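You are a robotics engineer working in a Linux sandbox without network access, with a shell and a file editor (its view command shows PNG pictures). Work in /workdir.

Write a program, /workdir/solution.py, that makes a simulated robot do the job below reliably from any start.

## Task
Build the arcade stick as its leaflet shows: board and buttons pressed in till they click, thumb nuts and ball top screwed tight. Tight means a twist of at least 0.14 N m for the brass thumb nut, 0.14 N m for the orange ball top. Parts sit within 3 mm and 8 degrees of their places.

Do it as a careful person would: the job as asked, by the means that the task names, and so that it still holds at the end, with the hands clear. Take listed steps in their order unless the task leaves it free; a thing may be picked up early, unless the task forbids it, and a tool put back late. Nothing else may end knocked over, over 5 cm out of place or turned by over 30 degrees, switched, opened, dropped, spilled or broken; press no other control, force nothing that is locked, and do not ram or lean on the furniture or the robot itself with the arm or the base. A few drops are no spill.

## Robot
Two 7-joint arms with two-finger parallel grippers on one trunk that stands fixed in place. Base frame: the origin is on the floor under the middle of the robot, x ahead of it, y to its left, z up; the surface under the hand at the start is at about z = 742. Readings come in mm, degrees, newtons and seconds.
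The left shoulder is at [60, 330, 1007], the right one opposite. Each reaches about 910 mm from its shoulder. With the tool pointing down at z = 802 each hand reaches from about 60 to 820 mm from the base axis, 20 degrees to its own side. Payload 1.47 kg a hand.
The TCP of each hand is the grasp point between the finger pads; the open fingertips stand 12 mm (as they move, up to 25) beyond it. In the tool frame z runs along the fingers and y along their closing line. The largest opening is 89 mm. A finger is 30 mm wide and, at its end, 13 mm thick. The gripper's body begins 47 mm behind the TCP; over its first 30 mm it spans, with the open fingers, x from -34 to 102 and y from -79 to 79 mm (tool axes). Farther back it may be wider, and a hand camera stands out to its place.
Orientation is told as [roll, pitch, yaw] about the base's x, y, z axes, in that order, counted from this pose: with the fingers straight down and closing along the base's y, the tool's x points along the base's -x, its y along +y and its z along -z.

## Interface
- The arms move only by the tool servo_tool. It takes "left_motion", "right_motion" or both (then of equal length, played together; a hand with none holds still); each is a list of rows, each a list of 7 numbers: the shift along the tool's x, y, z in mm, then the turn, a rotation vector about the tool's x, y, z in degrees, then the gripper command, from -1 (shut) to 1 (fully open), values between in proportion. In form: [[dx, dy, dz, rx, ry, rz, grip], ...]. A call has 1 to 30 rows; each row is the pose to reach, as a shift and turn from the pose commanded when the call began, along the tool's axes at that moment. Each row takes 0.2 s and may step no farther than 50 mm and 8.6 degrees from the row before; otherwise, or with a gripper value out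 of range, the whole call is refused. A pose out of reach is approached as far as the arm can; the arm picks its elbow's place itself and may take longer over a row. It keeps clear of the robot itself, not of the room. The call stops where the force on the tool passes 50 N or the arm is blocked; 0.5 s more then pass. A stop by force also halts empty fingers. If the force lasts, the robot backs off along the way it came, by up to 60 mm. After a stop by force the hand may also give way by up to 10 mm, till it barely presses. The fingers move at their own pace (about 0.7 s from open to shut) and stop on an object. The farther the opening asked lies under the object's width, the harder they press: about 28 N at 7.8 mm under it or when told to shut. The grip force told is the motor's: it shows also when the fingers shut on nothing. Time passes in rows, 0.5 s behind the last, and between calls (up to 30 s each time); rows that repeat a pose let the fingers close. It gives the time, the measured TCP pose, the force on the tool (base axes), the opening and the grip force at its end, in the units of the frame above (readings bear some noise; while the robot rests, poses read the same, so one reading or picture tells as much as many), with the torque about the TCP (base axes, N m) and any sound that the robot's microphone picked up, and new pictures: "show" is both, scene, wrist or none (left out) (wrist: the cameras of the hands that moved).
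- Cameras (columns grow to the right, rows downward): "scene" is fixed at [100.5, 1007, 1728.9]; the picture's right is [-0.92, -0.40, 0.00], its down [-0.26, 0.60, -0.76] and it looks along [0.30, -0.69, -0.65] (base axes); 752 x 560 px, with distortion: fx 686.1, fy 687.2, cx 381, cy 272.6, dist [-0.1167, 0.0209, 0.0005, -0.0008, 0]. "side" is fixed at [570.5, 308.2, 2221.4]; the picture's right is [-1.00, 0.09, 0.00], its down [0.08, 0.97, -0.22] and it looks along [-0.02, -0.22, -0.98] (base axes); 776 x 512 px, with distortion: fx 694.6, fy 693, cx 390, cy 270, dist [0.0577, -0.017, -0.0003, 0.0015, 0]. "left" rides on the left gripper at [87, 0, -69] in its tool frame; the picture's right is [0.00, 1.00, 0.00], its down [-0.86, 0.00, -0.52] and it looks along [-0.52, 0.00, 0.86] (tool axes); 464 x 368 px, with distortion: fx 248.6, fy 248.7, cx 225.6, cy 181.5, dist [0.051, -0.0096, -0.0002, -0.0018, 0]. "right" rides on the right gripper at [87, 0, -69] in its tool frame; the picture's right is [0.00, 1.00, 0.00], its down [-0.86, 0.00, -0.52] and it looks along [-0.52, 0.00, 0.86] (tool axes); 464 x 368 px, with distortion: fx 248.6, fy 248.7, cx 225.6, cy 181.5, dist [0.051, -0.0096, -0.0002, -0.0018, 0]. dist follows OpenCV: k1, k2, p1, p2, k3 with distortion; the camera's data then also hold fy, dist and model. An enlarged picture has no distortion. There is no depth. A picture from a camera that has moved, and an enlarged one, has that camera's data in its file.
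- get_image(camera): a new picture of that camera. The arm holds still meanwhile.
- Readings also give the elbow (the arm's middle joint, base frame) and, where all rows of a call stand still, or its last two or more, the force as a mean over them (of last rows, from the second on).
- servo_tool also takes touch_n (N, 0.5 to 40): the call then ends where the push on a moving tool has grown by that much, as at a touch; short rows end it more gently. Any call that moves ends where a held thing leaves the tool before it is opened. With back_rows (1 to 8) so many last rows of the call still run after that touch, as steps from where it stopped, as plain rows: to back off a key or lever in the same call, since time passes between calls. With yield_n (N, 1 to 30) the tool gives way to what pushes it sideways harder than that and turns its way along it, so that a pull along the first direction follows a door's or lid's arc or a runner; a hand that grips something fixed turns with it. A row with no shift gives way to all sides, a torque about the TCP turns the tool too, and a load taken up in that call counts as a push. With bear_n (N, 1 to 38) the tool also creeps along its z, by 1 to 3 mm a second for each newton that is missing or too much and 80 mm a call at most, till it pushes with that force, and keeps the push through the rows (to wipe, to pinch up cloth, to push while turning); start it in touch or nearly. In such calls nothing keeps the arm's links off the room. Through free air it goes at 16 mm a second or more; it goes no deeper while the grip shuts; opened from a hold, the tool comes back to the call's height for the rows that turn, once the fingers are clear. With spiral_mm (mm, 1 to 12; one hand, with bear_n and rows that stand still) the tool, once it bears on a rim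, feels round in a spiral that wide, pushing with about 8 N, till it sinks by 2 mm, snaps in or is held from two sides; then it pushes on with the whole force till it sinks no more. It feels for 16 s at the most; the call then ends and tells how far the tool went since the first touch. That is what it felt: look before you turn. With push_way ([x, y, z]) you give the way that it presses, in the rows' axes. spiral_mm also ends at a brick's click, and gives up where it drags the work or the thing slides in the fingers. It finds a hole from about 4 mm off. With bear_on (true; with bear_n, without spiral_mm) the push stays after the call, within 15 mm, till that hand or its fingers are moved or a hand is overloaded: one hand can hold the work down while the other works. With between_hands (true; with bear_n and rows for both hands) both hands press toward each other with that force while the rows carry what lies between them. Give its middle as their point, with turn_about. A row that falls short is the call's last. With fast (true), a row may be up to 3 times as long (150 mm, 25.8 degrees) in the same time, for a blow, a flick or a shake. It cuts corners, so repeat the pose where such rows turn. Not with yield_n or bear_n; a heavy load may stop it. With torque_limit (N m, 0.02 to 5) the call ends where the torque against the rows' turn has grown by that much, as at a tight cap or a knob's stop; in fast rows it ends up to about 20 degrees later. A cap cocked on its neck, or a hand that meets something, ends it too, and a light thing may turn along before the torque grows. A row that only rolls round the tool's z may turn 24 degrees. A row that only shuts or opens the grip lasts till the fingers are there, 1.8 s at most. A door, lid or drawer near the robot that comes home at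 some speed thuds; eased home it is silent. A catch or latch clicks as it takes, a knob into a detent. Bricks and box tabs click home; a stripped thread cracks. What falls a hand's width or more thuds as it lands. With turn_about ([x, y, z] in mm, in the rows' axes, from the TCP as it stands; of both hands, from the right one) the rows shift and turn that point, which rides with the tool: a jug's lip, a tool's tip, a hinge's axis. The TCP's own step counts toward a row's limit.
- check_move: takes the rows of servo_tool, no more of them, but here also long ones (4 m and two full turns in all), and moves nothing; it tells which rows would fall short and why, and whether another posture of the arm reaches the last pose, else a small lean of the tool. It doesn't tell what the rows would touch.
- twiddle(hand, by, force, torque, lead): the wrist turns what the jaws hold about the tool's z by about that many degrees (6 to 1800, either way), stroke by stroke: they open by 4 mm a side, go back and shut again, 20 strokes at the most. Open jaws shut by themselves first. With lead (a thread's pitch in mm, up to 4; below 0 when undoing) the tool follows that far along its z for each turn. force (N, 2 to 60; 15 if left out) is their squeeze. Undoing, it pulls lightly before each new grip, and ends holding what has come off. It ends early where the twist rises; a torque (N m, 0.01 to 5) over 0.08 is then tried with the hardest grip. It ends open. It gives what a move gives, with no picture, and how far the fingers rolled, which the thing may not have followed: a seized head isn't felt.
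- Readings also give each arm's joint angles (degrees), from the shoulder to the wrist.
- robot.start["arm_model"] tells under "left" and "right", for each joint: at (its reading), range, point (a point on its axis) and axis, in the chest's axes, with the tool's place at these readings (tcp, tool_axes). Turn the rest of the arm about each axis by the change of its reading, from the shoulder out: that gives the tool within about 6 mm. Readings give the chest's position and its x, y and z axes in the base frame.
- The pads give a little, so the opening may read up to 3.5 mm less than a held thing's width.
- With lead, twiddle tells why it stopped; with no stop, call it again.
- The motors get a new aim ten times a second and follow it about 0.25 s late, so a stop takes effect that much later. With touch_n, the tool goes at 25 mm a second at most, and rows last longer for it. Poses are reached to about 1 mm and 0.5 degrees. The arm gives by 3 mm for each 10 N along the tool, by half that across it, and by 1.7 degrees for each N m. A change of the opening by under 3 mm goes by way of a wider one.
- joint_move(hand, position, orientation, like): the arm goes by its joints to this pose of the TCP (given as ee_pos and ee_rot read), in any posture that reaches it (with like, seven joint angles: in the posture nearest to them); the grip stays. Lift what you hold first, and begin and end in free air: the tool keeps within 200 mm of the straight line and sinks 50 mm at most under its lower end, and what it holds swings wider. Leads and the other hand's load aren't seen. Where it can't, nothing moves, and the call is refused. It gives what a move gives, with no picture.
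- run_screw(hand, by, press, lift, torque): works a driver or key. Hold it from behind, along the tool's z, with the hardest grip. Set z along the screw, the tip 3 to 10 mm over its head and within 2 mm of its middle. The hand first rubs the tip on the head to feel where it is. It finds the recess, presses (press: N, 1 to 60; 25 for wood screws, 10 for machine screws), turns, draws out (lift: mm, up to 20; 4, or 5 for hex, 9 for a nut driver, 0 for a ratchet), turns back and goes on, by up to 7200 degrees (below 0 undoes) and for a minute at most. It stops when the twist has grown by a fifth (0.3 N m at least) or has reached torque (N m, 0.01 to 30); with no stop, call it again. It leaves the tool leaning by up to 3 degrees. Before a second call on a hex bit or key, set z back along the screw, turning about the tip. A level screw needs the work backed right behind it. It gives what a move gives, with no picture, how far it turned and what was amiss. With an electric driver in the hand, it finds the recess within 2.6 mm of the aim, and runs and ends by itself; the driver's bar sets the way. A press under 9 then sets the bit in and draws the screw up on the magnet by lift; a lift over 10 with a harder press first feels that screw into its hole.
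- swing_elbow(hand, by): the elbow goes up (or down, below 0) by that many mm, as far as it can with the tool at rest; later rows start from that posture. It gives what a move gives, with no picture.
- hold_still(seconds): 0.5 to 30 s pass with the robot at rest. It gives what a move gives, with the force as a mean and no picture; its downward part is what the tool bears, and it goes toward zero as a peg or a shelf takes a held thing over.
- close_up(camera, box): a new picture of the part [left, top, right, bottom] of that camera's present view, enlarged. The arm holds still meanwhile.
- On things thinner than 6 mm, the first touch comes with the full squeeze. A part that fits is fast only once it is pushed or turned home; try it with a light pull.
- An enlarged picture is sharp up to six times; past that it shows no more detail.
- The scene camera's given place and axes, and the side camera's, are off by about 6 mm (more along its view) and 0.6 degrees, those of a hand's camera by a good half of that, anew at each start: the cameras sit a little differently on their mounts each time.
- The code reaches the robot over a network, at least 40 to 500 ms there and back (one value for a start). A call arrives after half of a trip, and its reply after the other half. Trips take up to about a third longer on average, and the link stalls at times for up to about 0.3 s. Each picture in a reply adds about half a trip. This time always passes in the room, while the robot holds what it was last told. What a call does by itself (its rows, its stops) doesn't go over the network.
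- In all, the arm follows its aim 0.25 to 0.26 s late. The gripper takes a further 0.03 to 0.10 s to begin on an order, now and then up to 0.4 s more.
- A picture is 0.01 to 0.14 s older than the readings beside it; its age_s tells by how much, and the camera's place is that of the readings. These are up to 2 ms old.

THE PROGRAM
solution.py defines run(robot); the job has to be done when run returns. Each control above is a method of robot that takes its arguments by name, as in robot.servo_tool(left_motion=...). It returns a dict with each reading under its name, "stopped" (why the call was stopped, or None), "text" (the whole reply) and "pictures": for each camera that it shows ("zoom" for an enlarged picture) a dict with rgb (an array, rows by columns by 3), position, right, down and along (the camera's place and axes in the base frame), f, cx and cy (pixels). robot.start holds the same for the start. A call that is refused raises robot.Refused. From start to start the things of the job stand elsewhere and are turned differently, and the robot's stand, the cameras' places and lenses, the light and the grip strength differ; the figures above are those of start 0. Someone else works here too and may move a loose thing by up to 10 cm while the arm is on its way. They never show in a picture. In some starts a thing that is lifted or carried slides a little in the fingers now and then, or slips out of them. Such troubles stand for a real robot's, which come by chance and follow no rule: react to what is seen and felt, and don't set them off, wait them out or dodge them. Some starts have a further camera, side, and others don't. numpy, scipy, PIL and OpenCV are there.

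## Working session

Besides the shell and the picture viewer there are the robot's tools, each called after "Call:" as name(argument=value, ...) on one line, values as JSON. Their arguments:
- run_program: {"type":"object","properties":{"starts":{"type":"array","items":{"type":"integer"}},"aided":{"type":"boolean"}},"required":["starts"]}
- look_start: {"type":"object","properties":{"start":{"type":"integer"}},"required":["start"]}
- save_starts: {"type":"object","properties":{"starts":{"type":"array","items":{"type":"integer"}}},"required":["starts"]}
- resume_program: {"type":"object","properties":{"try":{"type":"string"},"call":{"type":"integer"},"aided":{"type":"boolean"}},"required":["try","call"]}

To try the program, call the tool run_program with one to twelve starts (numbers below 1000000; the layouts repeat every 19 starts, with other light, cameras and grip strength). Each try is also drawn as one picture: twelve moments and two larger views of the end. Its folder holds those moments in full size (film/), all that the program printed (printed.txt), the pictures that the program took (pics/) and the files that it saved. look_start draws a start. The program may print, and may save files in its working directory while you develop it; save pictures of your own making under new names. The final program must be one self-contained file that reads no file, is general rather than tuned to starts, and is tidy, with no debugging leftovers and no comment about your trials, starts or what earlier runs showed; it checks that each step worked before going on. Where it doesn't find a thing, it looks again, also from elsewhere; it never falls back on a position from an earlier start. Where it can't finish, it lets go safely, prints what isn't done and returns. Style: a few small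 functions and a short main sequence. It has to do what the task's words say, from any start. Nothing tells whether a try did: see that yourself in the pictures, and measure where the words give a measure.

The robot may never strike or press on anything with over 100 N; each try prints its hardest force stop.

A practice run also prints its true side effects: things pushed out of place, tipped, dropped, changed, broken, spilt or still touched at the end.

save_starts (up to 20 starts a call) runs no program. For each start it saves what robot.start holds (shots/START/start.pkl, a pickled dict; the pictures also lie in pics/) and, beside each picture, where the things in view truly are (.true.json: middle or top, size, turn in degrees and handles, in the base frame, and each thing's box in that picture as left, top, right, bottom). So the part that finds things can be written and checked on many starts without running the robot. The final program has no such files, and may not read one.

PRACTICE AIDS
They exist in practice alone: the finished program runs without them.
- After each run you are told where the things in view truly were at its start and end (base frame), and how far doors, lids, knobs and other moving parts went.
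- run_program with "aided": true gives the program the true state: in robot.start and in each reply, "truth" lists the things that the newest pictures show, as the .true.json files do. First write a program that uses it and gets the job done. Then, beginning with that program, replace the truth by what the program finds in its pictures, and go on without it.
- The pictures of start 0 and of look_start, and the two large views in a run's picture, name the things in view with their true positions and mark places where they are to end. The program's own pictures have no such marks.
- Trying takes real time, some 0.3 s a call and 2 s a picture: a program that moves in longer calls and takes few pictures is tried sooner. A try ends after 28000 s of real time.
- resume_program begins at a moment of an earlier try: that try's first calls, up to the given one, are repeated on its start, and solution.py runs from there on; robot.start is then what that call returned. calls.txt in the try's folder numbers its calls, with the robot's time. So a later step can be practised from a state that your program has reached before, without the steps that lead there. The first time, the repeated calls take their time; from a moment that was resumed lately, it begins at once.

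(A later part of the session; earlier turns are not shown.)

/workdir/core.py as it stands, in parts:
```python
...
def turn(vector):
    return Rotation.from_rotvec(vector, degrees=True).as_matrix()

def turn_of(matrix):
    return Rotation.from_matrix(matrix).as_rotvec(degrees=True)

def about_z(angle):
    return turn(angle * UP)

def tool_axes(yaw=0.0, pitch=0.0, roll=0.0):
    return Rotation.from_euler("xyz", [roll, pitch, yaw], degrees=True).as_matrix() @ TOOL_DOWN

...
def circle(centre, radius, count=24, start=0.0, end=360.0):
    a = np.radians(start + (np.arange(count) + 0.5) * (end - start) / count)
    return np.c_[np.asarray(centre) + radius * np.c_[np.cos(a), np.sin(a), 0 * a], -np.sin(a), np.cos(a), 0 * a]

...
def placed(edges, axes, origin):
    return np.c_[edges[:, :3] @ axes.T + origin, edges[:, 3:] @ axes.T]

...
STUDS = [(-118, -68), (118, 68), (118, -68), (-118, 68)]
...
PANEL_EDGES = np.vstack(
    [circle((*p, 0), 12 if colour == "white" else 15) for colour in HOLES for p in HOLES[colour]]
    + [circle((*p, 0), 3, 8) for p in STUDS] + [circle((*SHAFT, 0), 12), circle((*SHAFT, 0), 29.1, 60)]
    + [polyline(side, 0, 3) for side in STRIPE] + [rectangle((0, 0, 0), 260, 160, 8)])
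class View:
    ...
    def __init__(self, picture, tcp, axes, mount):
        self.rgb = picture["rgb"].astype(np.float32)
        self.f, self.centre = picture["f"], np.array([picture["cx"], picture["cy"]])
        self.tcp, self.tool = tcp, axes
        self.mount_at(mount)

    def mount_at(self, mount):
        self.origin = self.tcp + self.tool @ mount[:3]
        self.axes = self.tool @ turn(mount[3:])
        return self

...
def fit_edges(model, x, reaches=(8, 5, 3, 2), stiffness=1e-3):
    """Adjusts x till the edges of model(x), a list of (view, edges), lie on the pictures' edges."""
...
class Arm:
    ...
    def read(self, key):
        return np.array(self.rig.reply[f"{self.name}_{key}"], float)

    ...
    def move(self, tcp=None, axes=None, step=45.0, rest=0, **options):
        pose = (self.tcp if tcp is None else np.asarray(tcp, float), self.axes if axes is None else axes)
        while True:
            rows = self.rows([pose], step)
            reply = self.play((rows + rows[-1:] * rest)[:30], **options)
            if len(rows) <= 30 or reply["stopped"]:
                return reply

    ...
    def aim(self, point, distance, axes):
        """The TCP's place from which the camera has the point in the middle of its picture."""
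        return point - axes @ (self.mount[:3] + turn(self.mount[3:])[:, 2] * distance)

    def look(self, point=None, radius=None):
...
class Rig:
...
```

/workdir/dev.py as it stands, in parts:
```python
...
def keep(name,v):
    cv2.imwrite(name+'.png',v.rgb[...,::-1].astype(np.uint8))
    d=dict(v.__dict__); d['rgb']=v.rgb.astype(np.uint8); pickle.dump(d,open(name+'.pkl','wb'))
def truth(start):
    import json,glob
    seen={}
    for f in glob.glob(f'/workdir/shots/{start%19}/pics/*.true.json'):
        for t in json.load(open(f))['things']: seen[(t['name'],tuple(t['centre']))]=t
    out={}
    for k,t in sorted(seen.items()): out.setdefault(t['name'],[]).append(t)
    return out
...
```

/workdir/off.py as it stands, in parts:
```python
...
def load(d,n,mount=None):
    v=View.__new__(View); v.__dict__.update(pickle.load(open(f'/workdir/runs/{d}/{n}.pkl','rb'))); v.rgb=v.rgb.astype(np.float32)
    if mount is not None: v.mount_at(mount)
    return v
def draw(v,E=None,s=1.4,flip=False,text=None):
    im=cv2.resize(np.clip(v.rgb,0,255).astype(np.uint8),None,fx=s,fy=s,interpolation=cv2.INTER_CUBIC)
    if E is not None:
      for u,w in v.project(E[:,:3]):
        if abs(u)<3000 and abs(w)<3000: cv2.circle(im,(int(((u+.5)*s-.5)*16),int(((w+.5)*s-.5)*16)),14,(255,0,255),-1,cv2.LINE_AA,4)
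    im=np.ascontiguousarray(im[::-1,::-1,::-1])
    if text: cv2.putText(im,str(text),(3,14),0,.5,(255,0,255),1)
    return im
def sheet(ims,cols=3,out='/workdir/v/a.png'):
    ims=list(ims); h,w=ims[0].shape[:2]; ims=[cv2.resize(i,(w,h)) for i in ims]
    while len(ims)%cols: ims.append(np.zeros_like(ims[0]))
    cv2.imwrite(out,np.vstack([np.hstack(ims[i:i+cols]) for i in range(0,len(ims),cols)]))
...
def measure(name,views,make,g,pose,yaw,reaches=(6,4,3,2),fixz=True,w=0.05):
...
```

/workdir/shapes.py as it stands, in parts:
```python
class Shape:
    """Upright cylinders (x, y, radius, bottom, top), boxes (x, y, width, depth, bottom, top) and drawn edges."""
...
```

```bash
cd /workdir
sed -i 's/np.array(\[picture\["cx"\], picture\["cy"\]\])$/np.array([picture["cx"], picture["cy"]]) - 0.5/' core.py; grep -n "0.5$" core.py
sed -i 's/    if mount is not None: v.mount_at(mount)/    if d[:3] in ("007","008"): v.centre=v.centre-.5\n    if mount is not None: v.mount_at(mount)/' off.py
cat > t2.py <<'E'
from off import *
d='007_start0'; M={}
m0=pickle.load(open(f'runs/{d}/mounts.pkl','rb'))
for s,m in zip('LR',m0):
    views=[load(d,f'p{s}{i}') for i in range(5)]
    def model(x):
        E=placed(PANEL_EDGES,about_z(x[3]),x[:3]); return [(v.mount_at(x[4:]),E) for v in views]
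    for k in (1e-3,1e6):
        x,q=fit_edges(model,np.r_[380,115,765,-90,m],(5,3,2,2),np.r_[1e-3,1e-3,k,[1e-3]*7]); print(x,q); M[s]=x[4:]
pickle.dump(M,open('M007.pkl','wb'))
R=lambda *n:[load(d,k,M['R']) for k in n]; L=lambda *n:[load(d,k,M['L']) for k in n]
C=[375,-163,742]; ims=[]
measure('posts x0 y0 dx dy r z0 z1 rp zp',R('postsa','postsb','postsc'),lambda g:Shape([(g[0]+a*g[2],g[1]+b*g[3],g[4],g[5],g[6]) for a in (0,1) for b in (0,1)]+[(g[0]+a*g[2],g[1]+g[3],g[7],g[6],g[8]) for a in (0,1)]),[14,-6,52,28,4,8,14,1.7,19],[375,-163,742],-89.7)[2:]
def cs(g):
    t=g[1]; return Shape(boxes=[((130-t/2)*s,0,t,160,0,g[0]) for s in (1,-1)]+[(0,(80-t/2)*s,260,t,0,g[0]) for s in (1,-1)]+[(a,b,g[2],g[2],g[3],g[0]) for a,b in STUDS]+[(0,0,260,160,0,g[3])],cylinders=[(a,b,2.5,g[0],66) for a,b in STUDS])
measure('case h wall post floor',R('casea','caseb','casec'),cs,[50,3,18,8],C,-90)[2:]
measure('stud r z0 z1 post',R('studa','studb','studc'),lambda g:Shape([(118,68,g[0],g[1],g[2])],[(118,68,g[3],g[3],6,g[1])]),[2.5,50,65,18],C,-89.7)[:1]
measure('board',L('board0','board1','board2'),lambda g:Shape(boxes=[(0,0,g[0],g[1],g[14],g[2]),(0,g[3],g[4],g[5],g[2],g[6]),(0,g[7],g[8],g[9],g[2],g[10])],marks=[circle((s*g[11],g[12],g[2]),g[13]) for s in (1,-1)]),[62,37,1.6,-15,52,6,8,14,12,10,9,26,14,2,0],[567,62,762],-90)[1:]
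measure('washer',L('washer1','washer2'),lambda g:Shape([(0,0,g[0],g[3],g[1])],marks=[circle((0,0,g[1]),g[2])]),[19,2,7,0],[575,148,762],0)[:1]
ims+=measure('lever',L('lever1','lever2'),lambda g:Shape([(0,0,g[0],g[1],g[2]),(0,0,g[3],g[2],g[4])],[(0,0,g[5],g[5],g[6],g[1]),(0,0,g[7],g[7],0,g[8]),(0,0,48,48,g[8],g[6])],[circle((a*g[9],b*g[9],g[1]),g[10],10) for a in (1,-1) for b in (1,-1)]),[4.5,42,72,3,82,56,40,56,20,21.5,2.5],[523,-57,742],0,(10,7,5,3,2))
ims+=measure('button',L('button1','button2'),lambda g:Shape([(0,0,g[0],g[6],g[1]),(0,0,g[2],g[1],g[3]),(0,0,g[4],g[3],g[5])]),[14.7,26,16.5,29,12.5,33,1],[598,-104,742],0,(10,7,5,3))[:1]
ims+=measure('nut',L('nut1','nut2'),lambda g:Shape([(0,0,g[0],g[3],g[1])],marks=[circle((0,0,g[1]),g[2])]),[11,12,2.8,2],[665,253,742],0,(10,7,5,3))[:1]
measure('sleeve',L('sleeve1','sleeve2'),lambda g:Shape([(0,0,g[0],g[3],g[1])],marks=[circle((0,0,g[1]),g[2])]),[6.3,29,4.8,0],[458,290,742],0,(10,7,5,3))[:1]
measure('ball',L('ball1','ball2'),lambda g:Shape(spheres=[(g[0],g[1])]),[16,17.5],[610,385,742],0,(30,20,10,7,5,3))[:1]
sheet(ims,4)
E
python3 t2.py
```

```text
62:        self.f, self.centre = picture["f"], np.array([picture["cx"], picture["cy"]]) - 0.5
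[379.8  114.88 763.98 -89.78  86.77  -1.22 -69.32 -24.14 -24.11  87.4 ] 0.8622432859399684
[379.79 114.91 765.   -89.89  86.42  -1.22 -70.71 -24.08 -24.    87.52] 0.8631911532385466
[379.96 115.08 766.11 -90.1   88.52  -1.26 -76.6  -24.34 -24.64  87.95] 0.8717219589257504
[379.95 115.12 765.   -89.97  88.88  -1.31 -75.2  -24.41 -24.74  87.81] 0.8685624012638231
posts x0 y0 dx dy r z0 z1 rp zp [ 374.98 -162.88  -89.72] [13.86 -6.02 51.86 27.95  3.87  7.63 13.79  1.73 17.57] 0.6
case h wall post floor [ 374.82 -162.69  -89.66] [49.84  2.83 18.    8.21] 0.66
stud r z0 z1 post [ 374.16 -163.74  -89.25] [ 2.42 49.62 64.94 17.51] 0.49
board [567.14  62.1  -90.  ] [ 61.96  37.5    1.66 -15.21  52.04   6.01   8.68  13.93  12.59   9.38   9.16  26.01  13.82   2.03  -0.17] 0.71
washer [574.87 148.18  -0.  ] [18.88  2.86  6.94  0.9 ] 0.8
lever [523.08 -56.43   0.51] [ 4.35 42.76 72.86  2.96 81.46 55.67 42.67 55.03 21.69 21.    2.46] 0.57
button [ 597.51 -103.24    0.  ] [14.64 25.51 16.66 27.82 12.37 32.16  0.72] 0.69
nut [665.25 253.68   0.  ] [10.74 12.92  2.81  3.79] 0.46
sleeve [457.99 289.71   0.  ] [ 6.24 30.46  4.73  1.03] 0.93
ball [614.18 388.11  -0.  ] [16.71 17.36] 0.62
```

View /workdir/v/a.png

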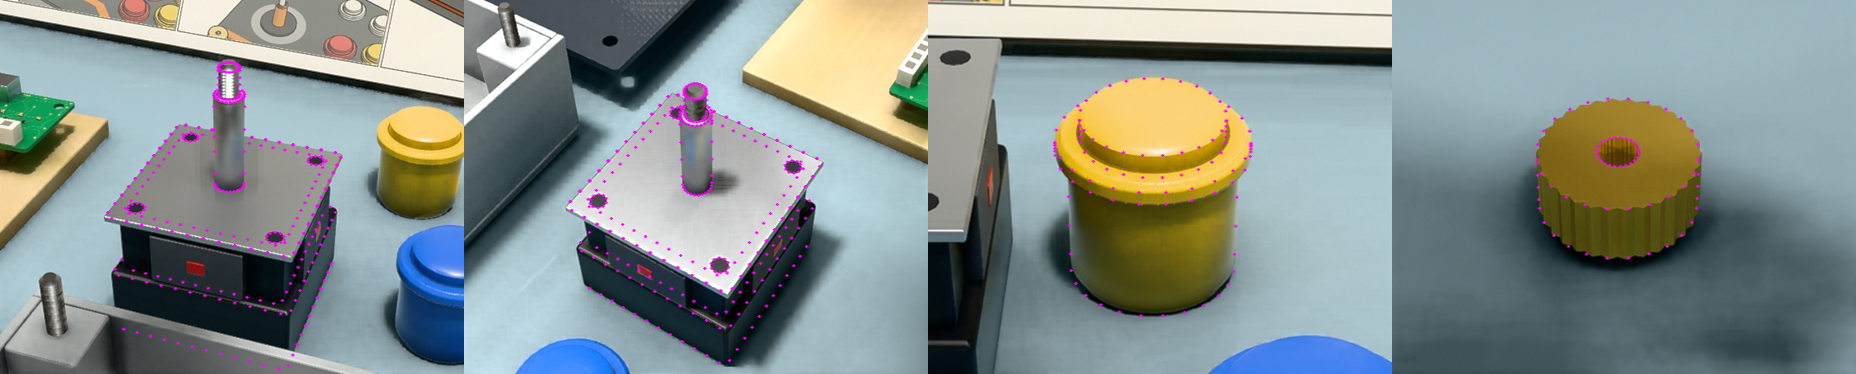

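```bash
cd /workdir; cat > t3.py <<'E'
from off import *
d='007_start0'; M={}
m0=pickle.load(open(f'runs/{d}/mounts.pkl','rb'))
for s,m in zip('LR',m0):
    views=[load(d,f'p{s}{i}') for i in range(5)]
    f0=[v.f for v in views]
    def model(x):
        E=placed(PANEL_EDGES,about_z(x[3]),x[:3])
        for v,f in zip(views,f0): v.f=f*(1+x[10]/100)
        return [(v.mount_at(x[4:10]),E) for v in views]
    for k in (1e-3,1e6):
        x,q=fit_edges(model,np.r_[380,115,765,-90,m,0],(5,3,2,2),np.r_[1e-3,1e-3,k,[1e-3]*8]); print(x,q)
        for v,E in model(x):
            y,q=fit_edges(lambda y:[(v,placed(PANEL_EDGES,turn([y[3],y[4],0])@about_z(y[5]),y[:3]))],[*x[:3],0,0,x[3]],(3,2,2)); print('   ',y-[*x[:3],0,0,x[3]],round(q,2))
E
python3 t3.py
```

```text
[379.79 114.9  764.08 -89.77  85.4   -1.3  -67.32 -24.13 -24.07  87.4   -0.82] 0.8625592417061612
    [-0.08  0.24  0.39 -0.06  0.12 -0.05] 0.91
    [-0.07 -0.12  0.18 -0.02  0.04 -0.07] 0.87
    [ 0.07  0.08  0.03 -0.19  0.1   0.08] 0.8
    [ 0.04 -0.14  0.33 -0.1   0.03  0.02] 0.87
    [ 0.01 -0.01  0.    0.13  0.03 -0.01] 0.89
[379.79 114.92 765.   -89.88  84.89  -1.29 -68.33 -24.07 -23.97  87.51  -0.91] 0.8606635071090047
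    [-0.09  0.2   0.38 -0.05  0.21 -0.05] 0.91
    [-0.11 -0.16  0.26  0.03  0.14 -0.05] 0.87
    [ 0.09  0.2   0.06 -0.3   0.11  0.08] 0.8
    [-0.06 -0.14  0.36 -0.1  -0.1   0.02] 0.87
    [ 0.07 -0.02  0.02  0.09 -0.07  0.  ] 0.89
[379.94 115.1  766.16 -90.09  87.81  -1.36 -75.7  -24.33 -24.61  87.95  -0.39] 0.873301737756714
    [-0.05  0.59  0.7   0.    0.08 -0.01] 0.91
    [-0.07 -0.18  0.12 -0.02 -0.    0.02] 0.86
    [-0.03 -0.17  0.14  0.08  0.06 -0.02] 0.84
    [ 0.15 -0.14  0.73 -0.09 -0.12 -0.04] 0.92
    [ 0.02  0.03 -0.01  0.04 -0.01  0.04] 0.9
[379.95 115.13 765.   -89.97  88.3   -1.42 -74.27 -24.41 -24.72  87.81  -0.36] 0.869826224328594
    [-0.03  0.59  0.74 -0.   -0.05 -0.01] 0.92
    [-0.03 -0.18  0.06 -0.07 -0.14  0.01] 0.87
    [-0.01 -0.04  0.14 -0.04  0.08 -0.02] 0.85
    [ 0.26 -0.2   0.76 -0.08  0.02 -0.04] 0.91
    [-0.08  0.   -0.05  0.09  0.12  0.03] 0.9
```

```bash
cd /workdir; cat >> dev.py <<'E'
def layout(robot):
    for s in range(19):
        if np.allclose(pickle.load(open(f'/workdir/shots/{s}/start.pkl','rb'))['left_ee_pos'],robot.start['left_ee_pos'],atol=1.5): return s
E
cat > solution.py <<'E'
exec(open('/workdir/core.py').read()); exec(open('/workdir/dev.py').read())
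def run(robot):
    rig=Rig(robot); L,R=rig.left,rig.right
    T=truth(layout(robot)); P=np.array(T['top panel'][0]['centre'])+[0,0,2]; Y=T['top panel'][0]['yaw']
    ring=P+about_z(Y)@[-60,-15,0]; holes=P+about_z(Y)@[20,-20,0]
    R.move([400,-450,1050])
    for arm,s in ((L,1),(R,-1)):
        n=0
        for d,y,pt,ro,tg,rad,off in [(330,0,20,0,P,120,90),(330,0,0,0,P,120,-90),(160,0,0,0,ring,50,0),(160,0,0,0,holes,50,0),(250,0,-25,0,holes,80,0),(200,0,30,0,ring,60,0),(160,90,0,0,ring,50,0),(290,90,15,0,P,120,0),(250,90,-20,0,ring,80,0),(330,180,25,0,P,120,-70),(270,180,0,0,P,120,0),(160,180,0,0,ring,50,0),(160,180,0,0,holes,50,0),(200,180,0,20,holes,70,0)]:
            A=tool_axes(s*y,pt,ro); arm.move(arm.aim(tg+[0,off,0],d,A),A,rest=3)
            v=arm.look(tg,rad); v.joints=arm.read('joint angles'); keep(f'{arm.name}{n}',v); n+=1
        arm.move(arm.tcp+[0,0,100],tool_axes(s*90))
        if arm is L:
            for t in T['brass thumb nut']:
                if t['tilt']:
                    for k,y in enumerate((90,0)):
                        A=tool_axes(y,-10); c=np.array(t['centre']); L.move(L.aim(c,200,A),A,rest=2); keep(f'nut{k}',L.look(c,15))
            L.move([400,450,1050],tool_axes())
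E
```

```text
(no output)
```

Call:
run_program(starts=[10,13])

```text
start 10: the program ran to its end; ended at 84 s after 64 calls; force stops 0; side effects: none; picture: runs/009_start10/film.png
truly, at the start (base frame, mm): arcade stick case middle [323.0, -187.0, 775.0], turned -92.0 degrees; lever unit middle [459.0, -81.0, 783.0], turned 177.0 degrees; top panel middle [309.0, 119.0, 763.0], turned -92.0 degrees; orange shaft sleeve middle [426.0, 57.0, 757.0], turned -7.0 degrees; black dust washer middle [552.0, 120.0, 763.0], turned 89.0 degrees; green encoder board middle [543.0, 35.0, 766.0], turned -91.0 degrees; brass thumb nut middle [523.0, 346.0, 748.0], turned 129.0 degrees; brass thumb nut middle [481.0, 275.0, 752.0], turned 147.0 degrees; brass thumb nut middle [546.0, 157.0, 756.0], turned 127.0 degrees; brass thumb nut middle [370.0, 340.0, 748.0], turned 156.0 degrees; red arcade button middle [511.0, -164.0, 759.0], turned -100.0 degrees; red arcade button middle [457.0, -175.0, 759.0], turned 176.0 degrees; yellow arcade button middle [280.0, -373.0, 759.0], turned -137.0 degrees; yellow arcade button middle [358.0, -409.0, 759.0], turned 6.0 degrees; green arcade button middle [492.0, -259.0, 759.0], turned -57.0 degrees; green arcade button middle [544.0, -101.0, 759.0], turned 73.0 degrees
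truly, at the end (base frame, mm): arcade stick case middle [323.0, -187.0, 775.0], turned -92.0 degrees; lever unit middle [459.0, -81.0, 783.0], turned 177.0 degrees; top panel middle [309.0, 119.0, 763.0], turned -92.0 degrees; orange shaft sleeve middle [426.0, 57.0, 757.0], turned -7.0 degrees; black dust washer middle [552.0, 120.0, 763.0], turned 89.0 degrees; green encoder board middle [543.0, 35.0, 766.0], turned -91.0 degrees; brass thumb nut middle [523.0, 346.0, 748.0], turned 129.0 degrees; brass thumb nut middle [481.0, 275.0, 752.0], turned 147.0 degrees; brass thumb nut middle [546.0, 157.0, 756.0], turned 127.0 degrees; brass thumb nut middle [370.0, 340.0, 748.0], turned 156.0 degrees; red arcade button middle [511.0, -164.0, 759.0], turned -100.0 degrees; red arcade button middle [457.0, -175.0, 759.0], turned 176.0 degrees; yellow arcade button middle [280.0, -373.0, 759.0], turned -137.0 degrees; yellow arcade button middle [358.0, -409.0, 759.0], turned 6.0 degrees; green arcade button middle [492.0, -259.0, 759.0], turned -57.0 degrees; green arcade button middle [544.0, -101.0, 759.0], turned 73.0 degrees

start 13: the program ran to its end; ended at 104 s after 64 calls; force stops 0; side effects: none; picture: runs/009_start13/film.png
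truly, at the start (base frame, mm): arcade stick case middle [332.0, -62.0, 775.0], turned 90.0 degrees; lever unit middle [477.0, 50.0, 783.0], turned -85.0 degrees; top panel middle [309.0, 225.0, 763.0], turned -97.0 degrees; orange shaft sleeve middle [573.0, 279.0, 757.0], turned -60.0 degrees; black dust washer middle [525.0, 248.0, 763.0], turned 90.0 degrees; green encoder board middle [517.0, 162.0, 766.0], turned -90.0 degrees; brass thumb nut middle [613.0, 318.0, 748.0], turned 54.0 degrees; brass thumb nut middle [447.0, 188.0, 756.0], turned -97.0 degrees; brass thumb nut middle [461.0, 446.0, 748.0], turned -72.0 degrees; brass thumb nut middle [562.0, 324.0, 753.0], turned -88.0 degrees; red arcade button middle [459.0, -271.0, 759.0], turned 94.0 degrees; red arcade button middle [651.0, -225.0, 759.0], turned 136.0 degrees; yellow arcade button middle [552.0, 83.0, 759.0], turned -136.0 degrees; yellow arcade button middle [522.0, -140.0, 759.0], turned -131.0 degrees; green arcade button middle [466.0, -44.0, 759.0], turned 153.0 degrees; green arcade button middle [455.0, -195.0, 759.0], turned -86.0 degrees
truly, at the end (base frame, mm): arcade stick case middle [332.0, -62.0, 775.0], turned 90.0 degrees; lever unit middle [477.0, 50.0, 783.0], turned -85.0 degrees; top panel middle [309.0, 225.0, 763.0], turned -97.0 degrees; orange shaft sleeve middle [573.0, 279.0, 757.0], turned -60.0 degrees; black dust washer middle [525.0, 248.0, 763.0], turned 90.0 degrees; green encoder board middle [517.0, 162.0, 766.0], turned -90.0 degrees; brass thumb nut middle [613.0, 318.0, 748.0], turned 54.0 degrees; brass thumb nut middle [447.0, 188.0, 756.0], turned -97.0 degrees; brass thumb nut middle [461.0, 446.0, 748.0], turned -72.0 degrees; brass thumb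 nut middle [562.0, 324.0, 753.0], turned -88.0 degrees; red arcade button middle [459.0, -271.0, 759.0], turned 94.0 degrees; red arcade button middle [651.0, -225.0, 759.0], turned 136.0 degrees; yellow arcade button middle [552.0, 83.0, 759.0], turned -136.0 degrees; yellow arcade button middle [522.0, -140.0, 759.0], turned -131.0 degrees; green arcade button middle [466.0, -44.0, 759.0], turned 153.0 degrees; green arcade button middle [455.0, -195.0, 759.0], turned -86.0 degrees
```

```bash
cd /workdir; cat > t3.py <<'E'
from off import *
ims=[]
for d,x0 in (('009_start10',[309,119,765,-92]),('009_start13',[309,225,765,-97])):
  ims+=[draw(load(d,f'nut{k}'),None,.8) for k in (0,1)]
  for s in ('left','right'):
    views=[load(d,f'{s}{i}') for i in range(14)]
    v=views[0]; m=np.r_[v.tool.T@(v.origin-v.tcp),turn_of(v.tool.T@v.axes)]
    f0=[v.f for v in views]
    def model(x,vs=range(14)):
        E=placed(PANEL_EDGES,about_z(x[3]),x[:3])
        for v,f in zip(views,f0): v.f=f*(1+x[10]/100)
        return [(views[i].mount_at(x[4:10]),E) for i in vs]
    x,q=fit_edges(lambda x:model(x,[0,1,7,9,10]),np.r_[x0,m,0],(10,7,5,3,2),np.r_[[1e-3]*10,1e6]); print(d,s,'far',x,q)
    for k in (1e6,1e-3):
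        x,q=fit_edges(model,x,(8,5,3,2,2),np.r_[[1e-3]*10,k]); print('  all',x,q)
        Y=np.array([fit_edges(lambda y:[(v,placed(PANEL_EDGES,about_z(y[3]),y[:3]))],x[:4],(4,3,2,2))[0]-x[:4] for v,E in model(x)])
        print('   rms',np.sqrt((Y**2).mean(0)),'max',abs(Y).max(0))
sheet(ims,4)
E
python3 t3.py
```

```text
009_start10 left far [308.83 119.25 765.02 -91.8   91.96   0.52 -75.38 -24.24 -23.88  87.96  -0.  ] 0.8837282780410742
  all [308.87 119.34 764.68 -91.78  91.81   0.24 -75.08 -24.26 -23.84  87.93  -0.  ] 0.5747009704355676
   rms [0.13 0.15 0.14 0.04] max [0.28 0.32 0.21 0.1 ]
  all [308.87 119.34 764.68 -91.79  91.69   0.23 -74.88 -24.27 -23.84  87.93  -0.1 ] 0.5792146242383209
   rms [0.12 0.16 0.14 0.04] max [0.26 0.36 0.25 0.1 ]
009_start10 right far [308.91 119.46 764.34 -91.67  89.2   -3.48 -72.16 -24.44 -24.52  87.47  -0.  ] 0.8398104265402844
  all [308.86 119.37 764.59 -91.72  89.28  -2.41 -72.35 -24.34 -24.66  87.53  -0.  ] 0.5695102685624013
   rms [0.18 0.12 0.13 0.05] max [0.42 0.23 0.24 0.09]
  all [308.86 119.36 764.58 -91.72  89.28  -2.41 -72.32 -24.34 -24.66  87.53  -0.01] 0.5648837734145791
   rms [0.18 0.12 0.13 0.05] max [0.42 0.23 0.23 0.09]
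009_start13 left far [308.95 224.84 765.27 -97.14  83.71  -2.17 -66.21 -24.17 -24.2   87.51  -0.  ] 0.8707740916271722
  all [308.92 224.88 764.96 -97.07  84.01  -2.21 -65.59 -24.23 -24.26  87.44  -0.  ] 0.5464906341683593
   rms [0.15 0.11 0.14 0.04] max [0.31 0.22 0.3  0.06]
  all [308.92 224.88 764.98 -97.07  83.79  -2.22 -65.27 -24.22 -24.25  87.44  -0.17] 0.5468291582035658
   rms [0.16 0.11 0.18 0.03] max [0.4  0.22 0.39 0.05]
009_start13 right far [308.76 224.78 764.95 -97.08  81.95  -3.   -68.29 -24.42 -24.77  87.22  -0.  ] 0.8436018957345972
  all [308.74 224.77 765.34 -97.1   81.96  -2.61 -68.8  -24.37 -24.79  87.26   0.  ] 0.5405100428797112
   rms [0.16 0.16 0.36 0.04] max [0.3  0.28 0.93 0.06]
  all [308.74 224.77 765.33 -97.09  82.01  -2.59 -68.87 -24.36 -24.79  87.26   0.04] 0.5384788986684721
   rms [0.16 0.16 0.36 0.03] max [0.3  0.27 0.91 0.06]
```

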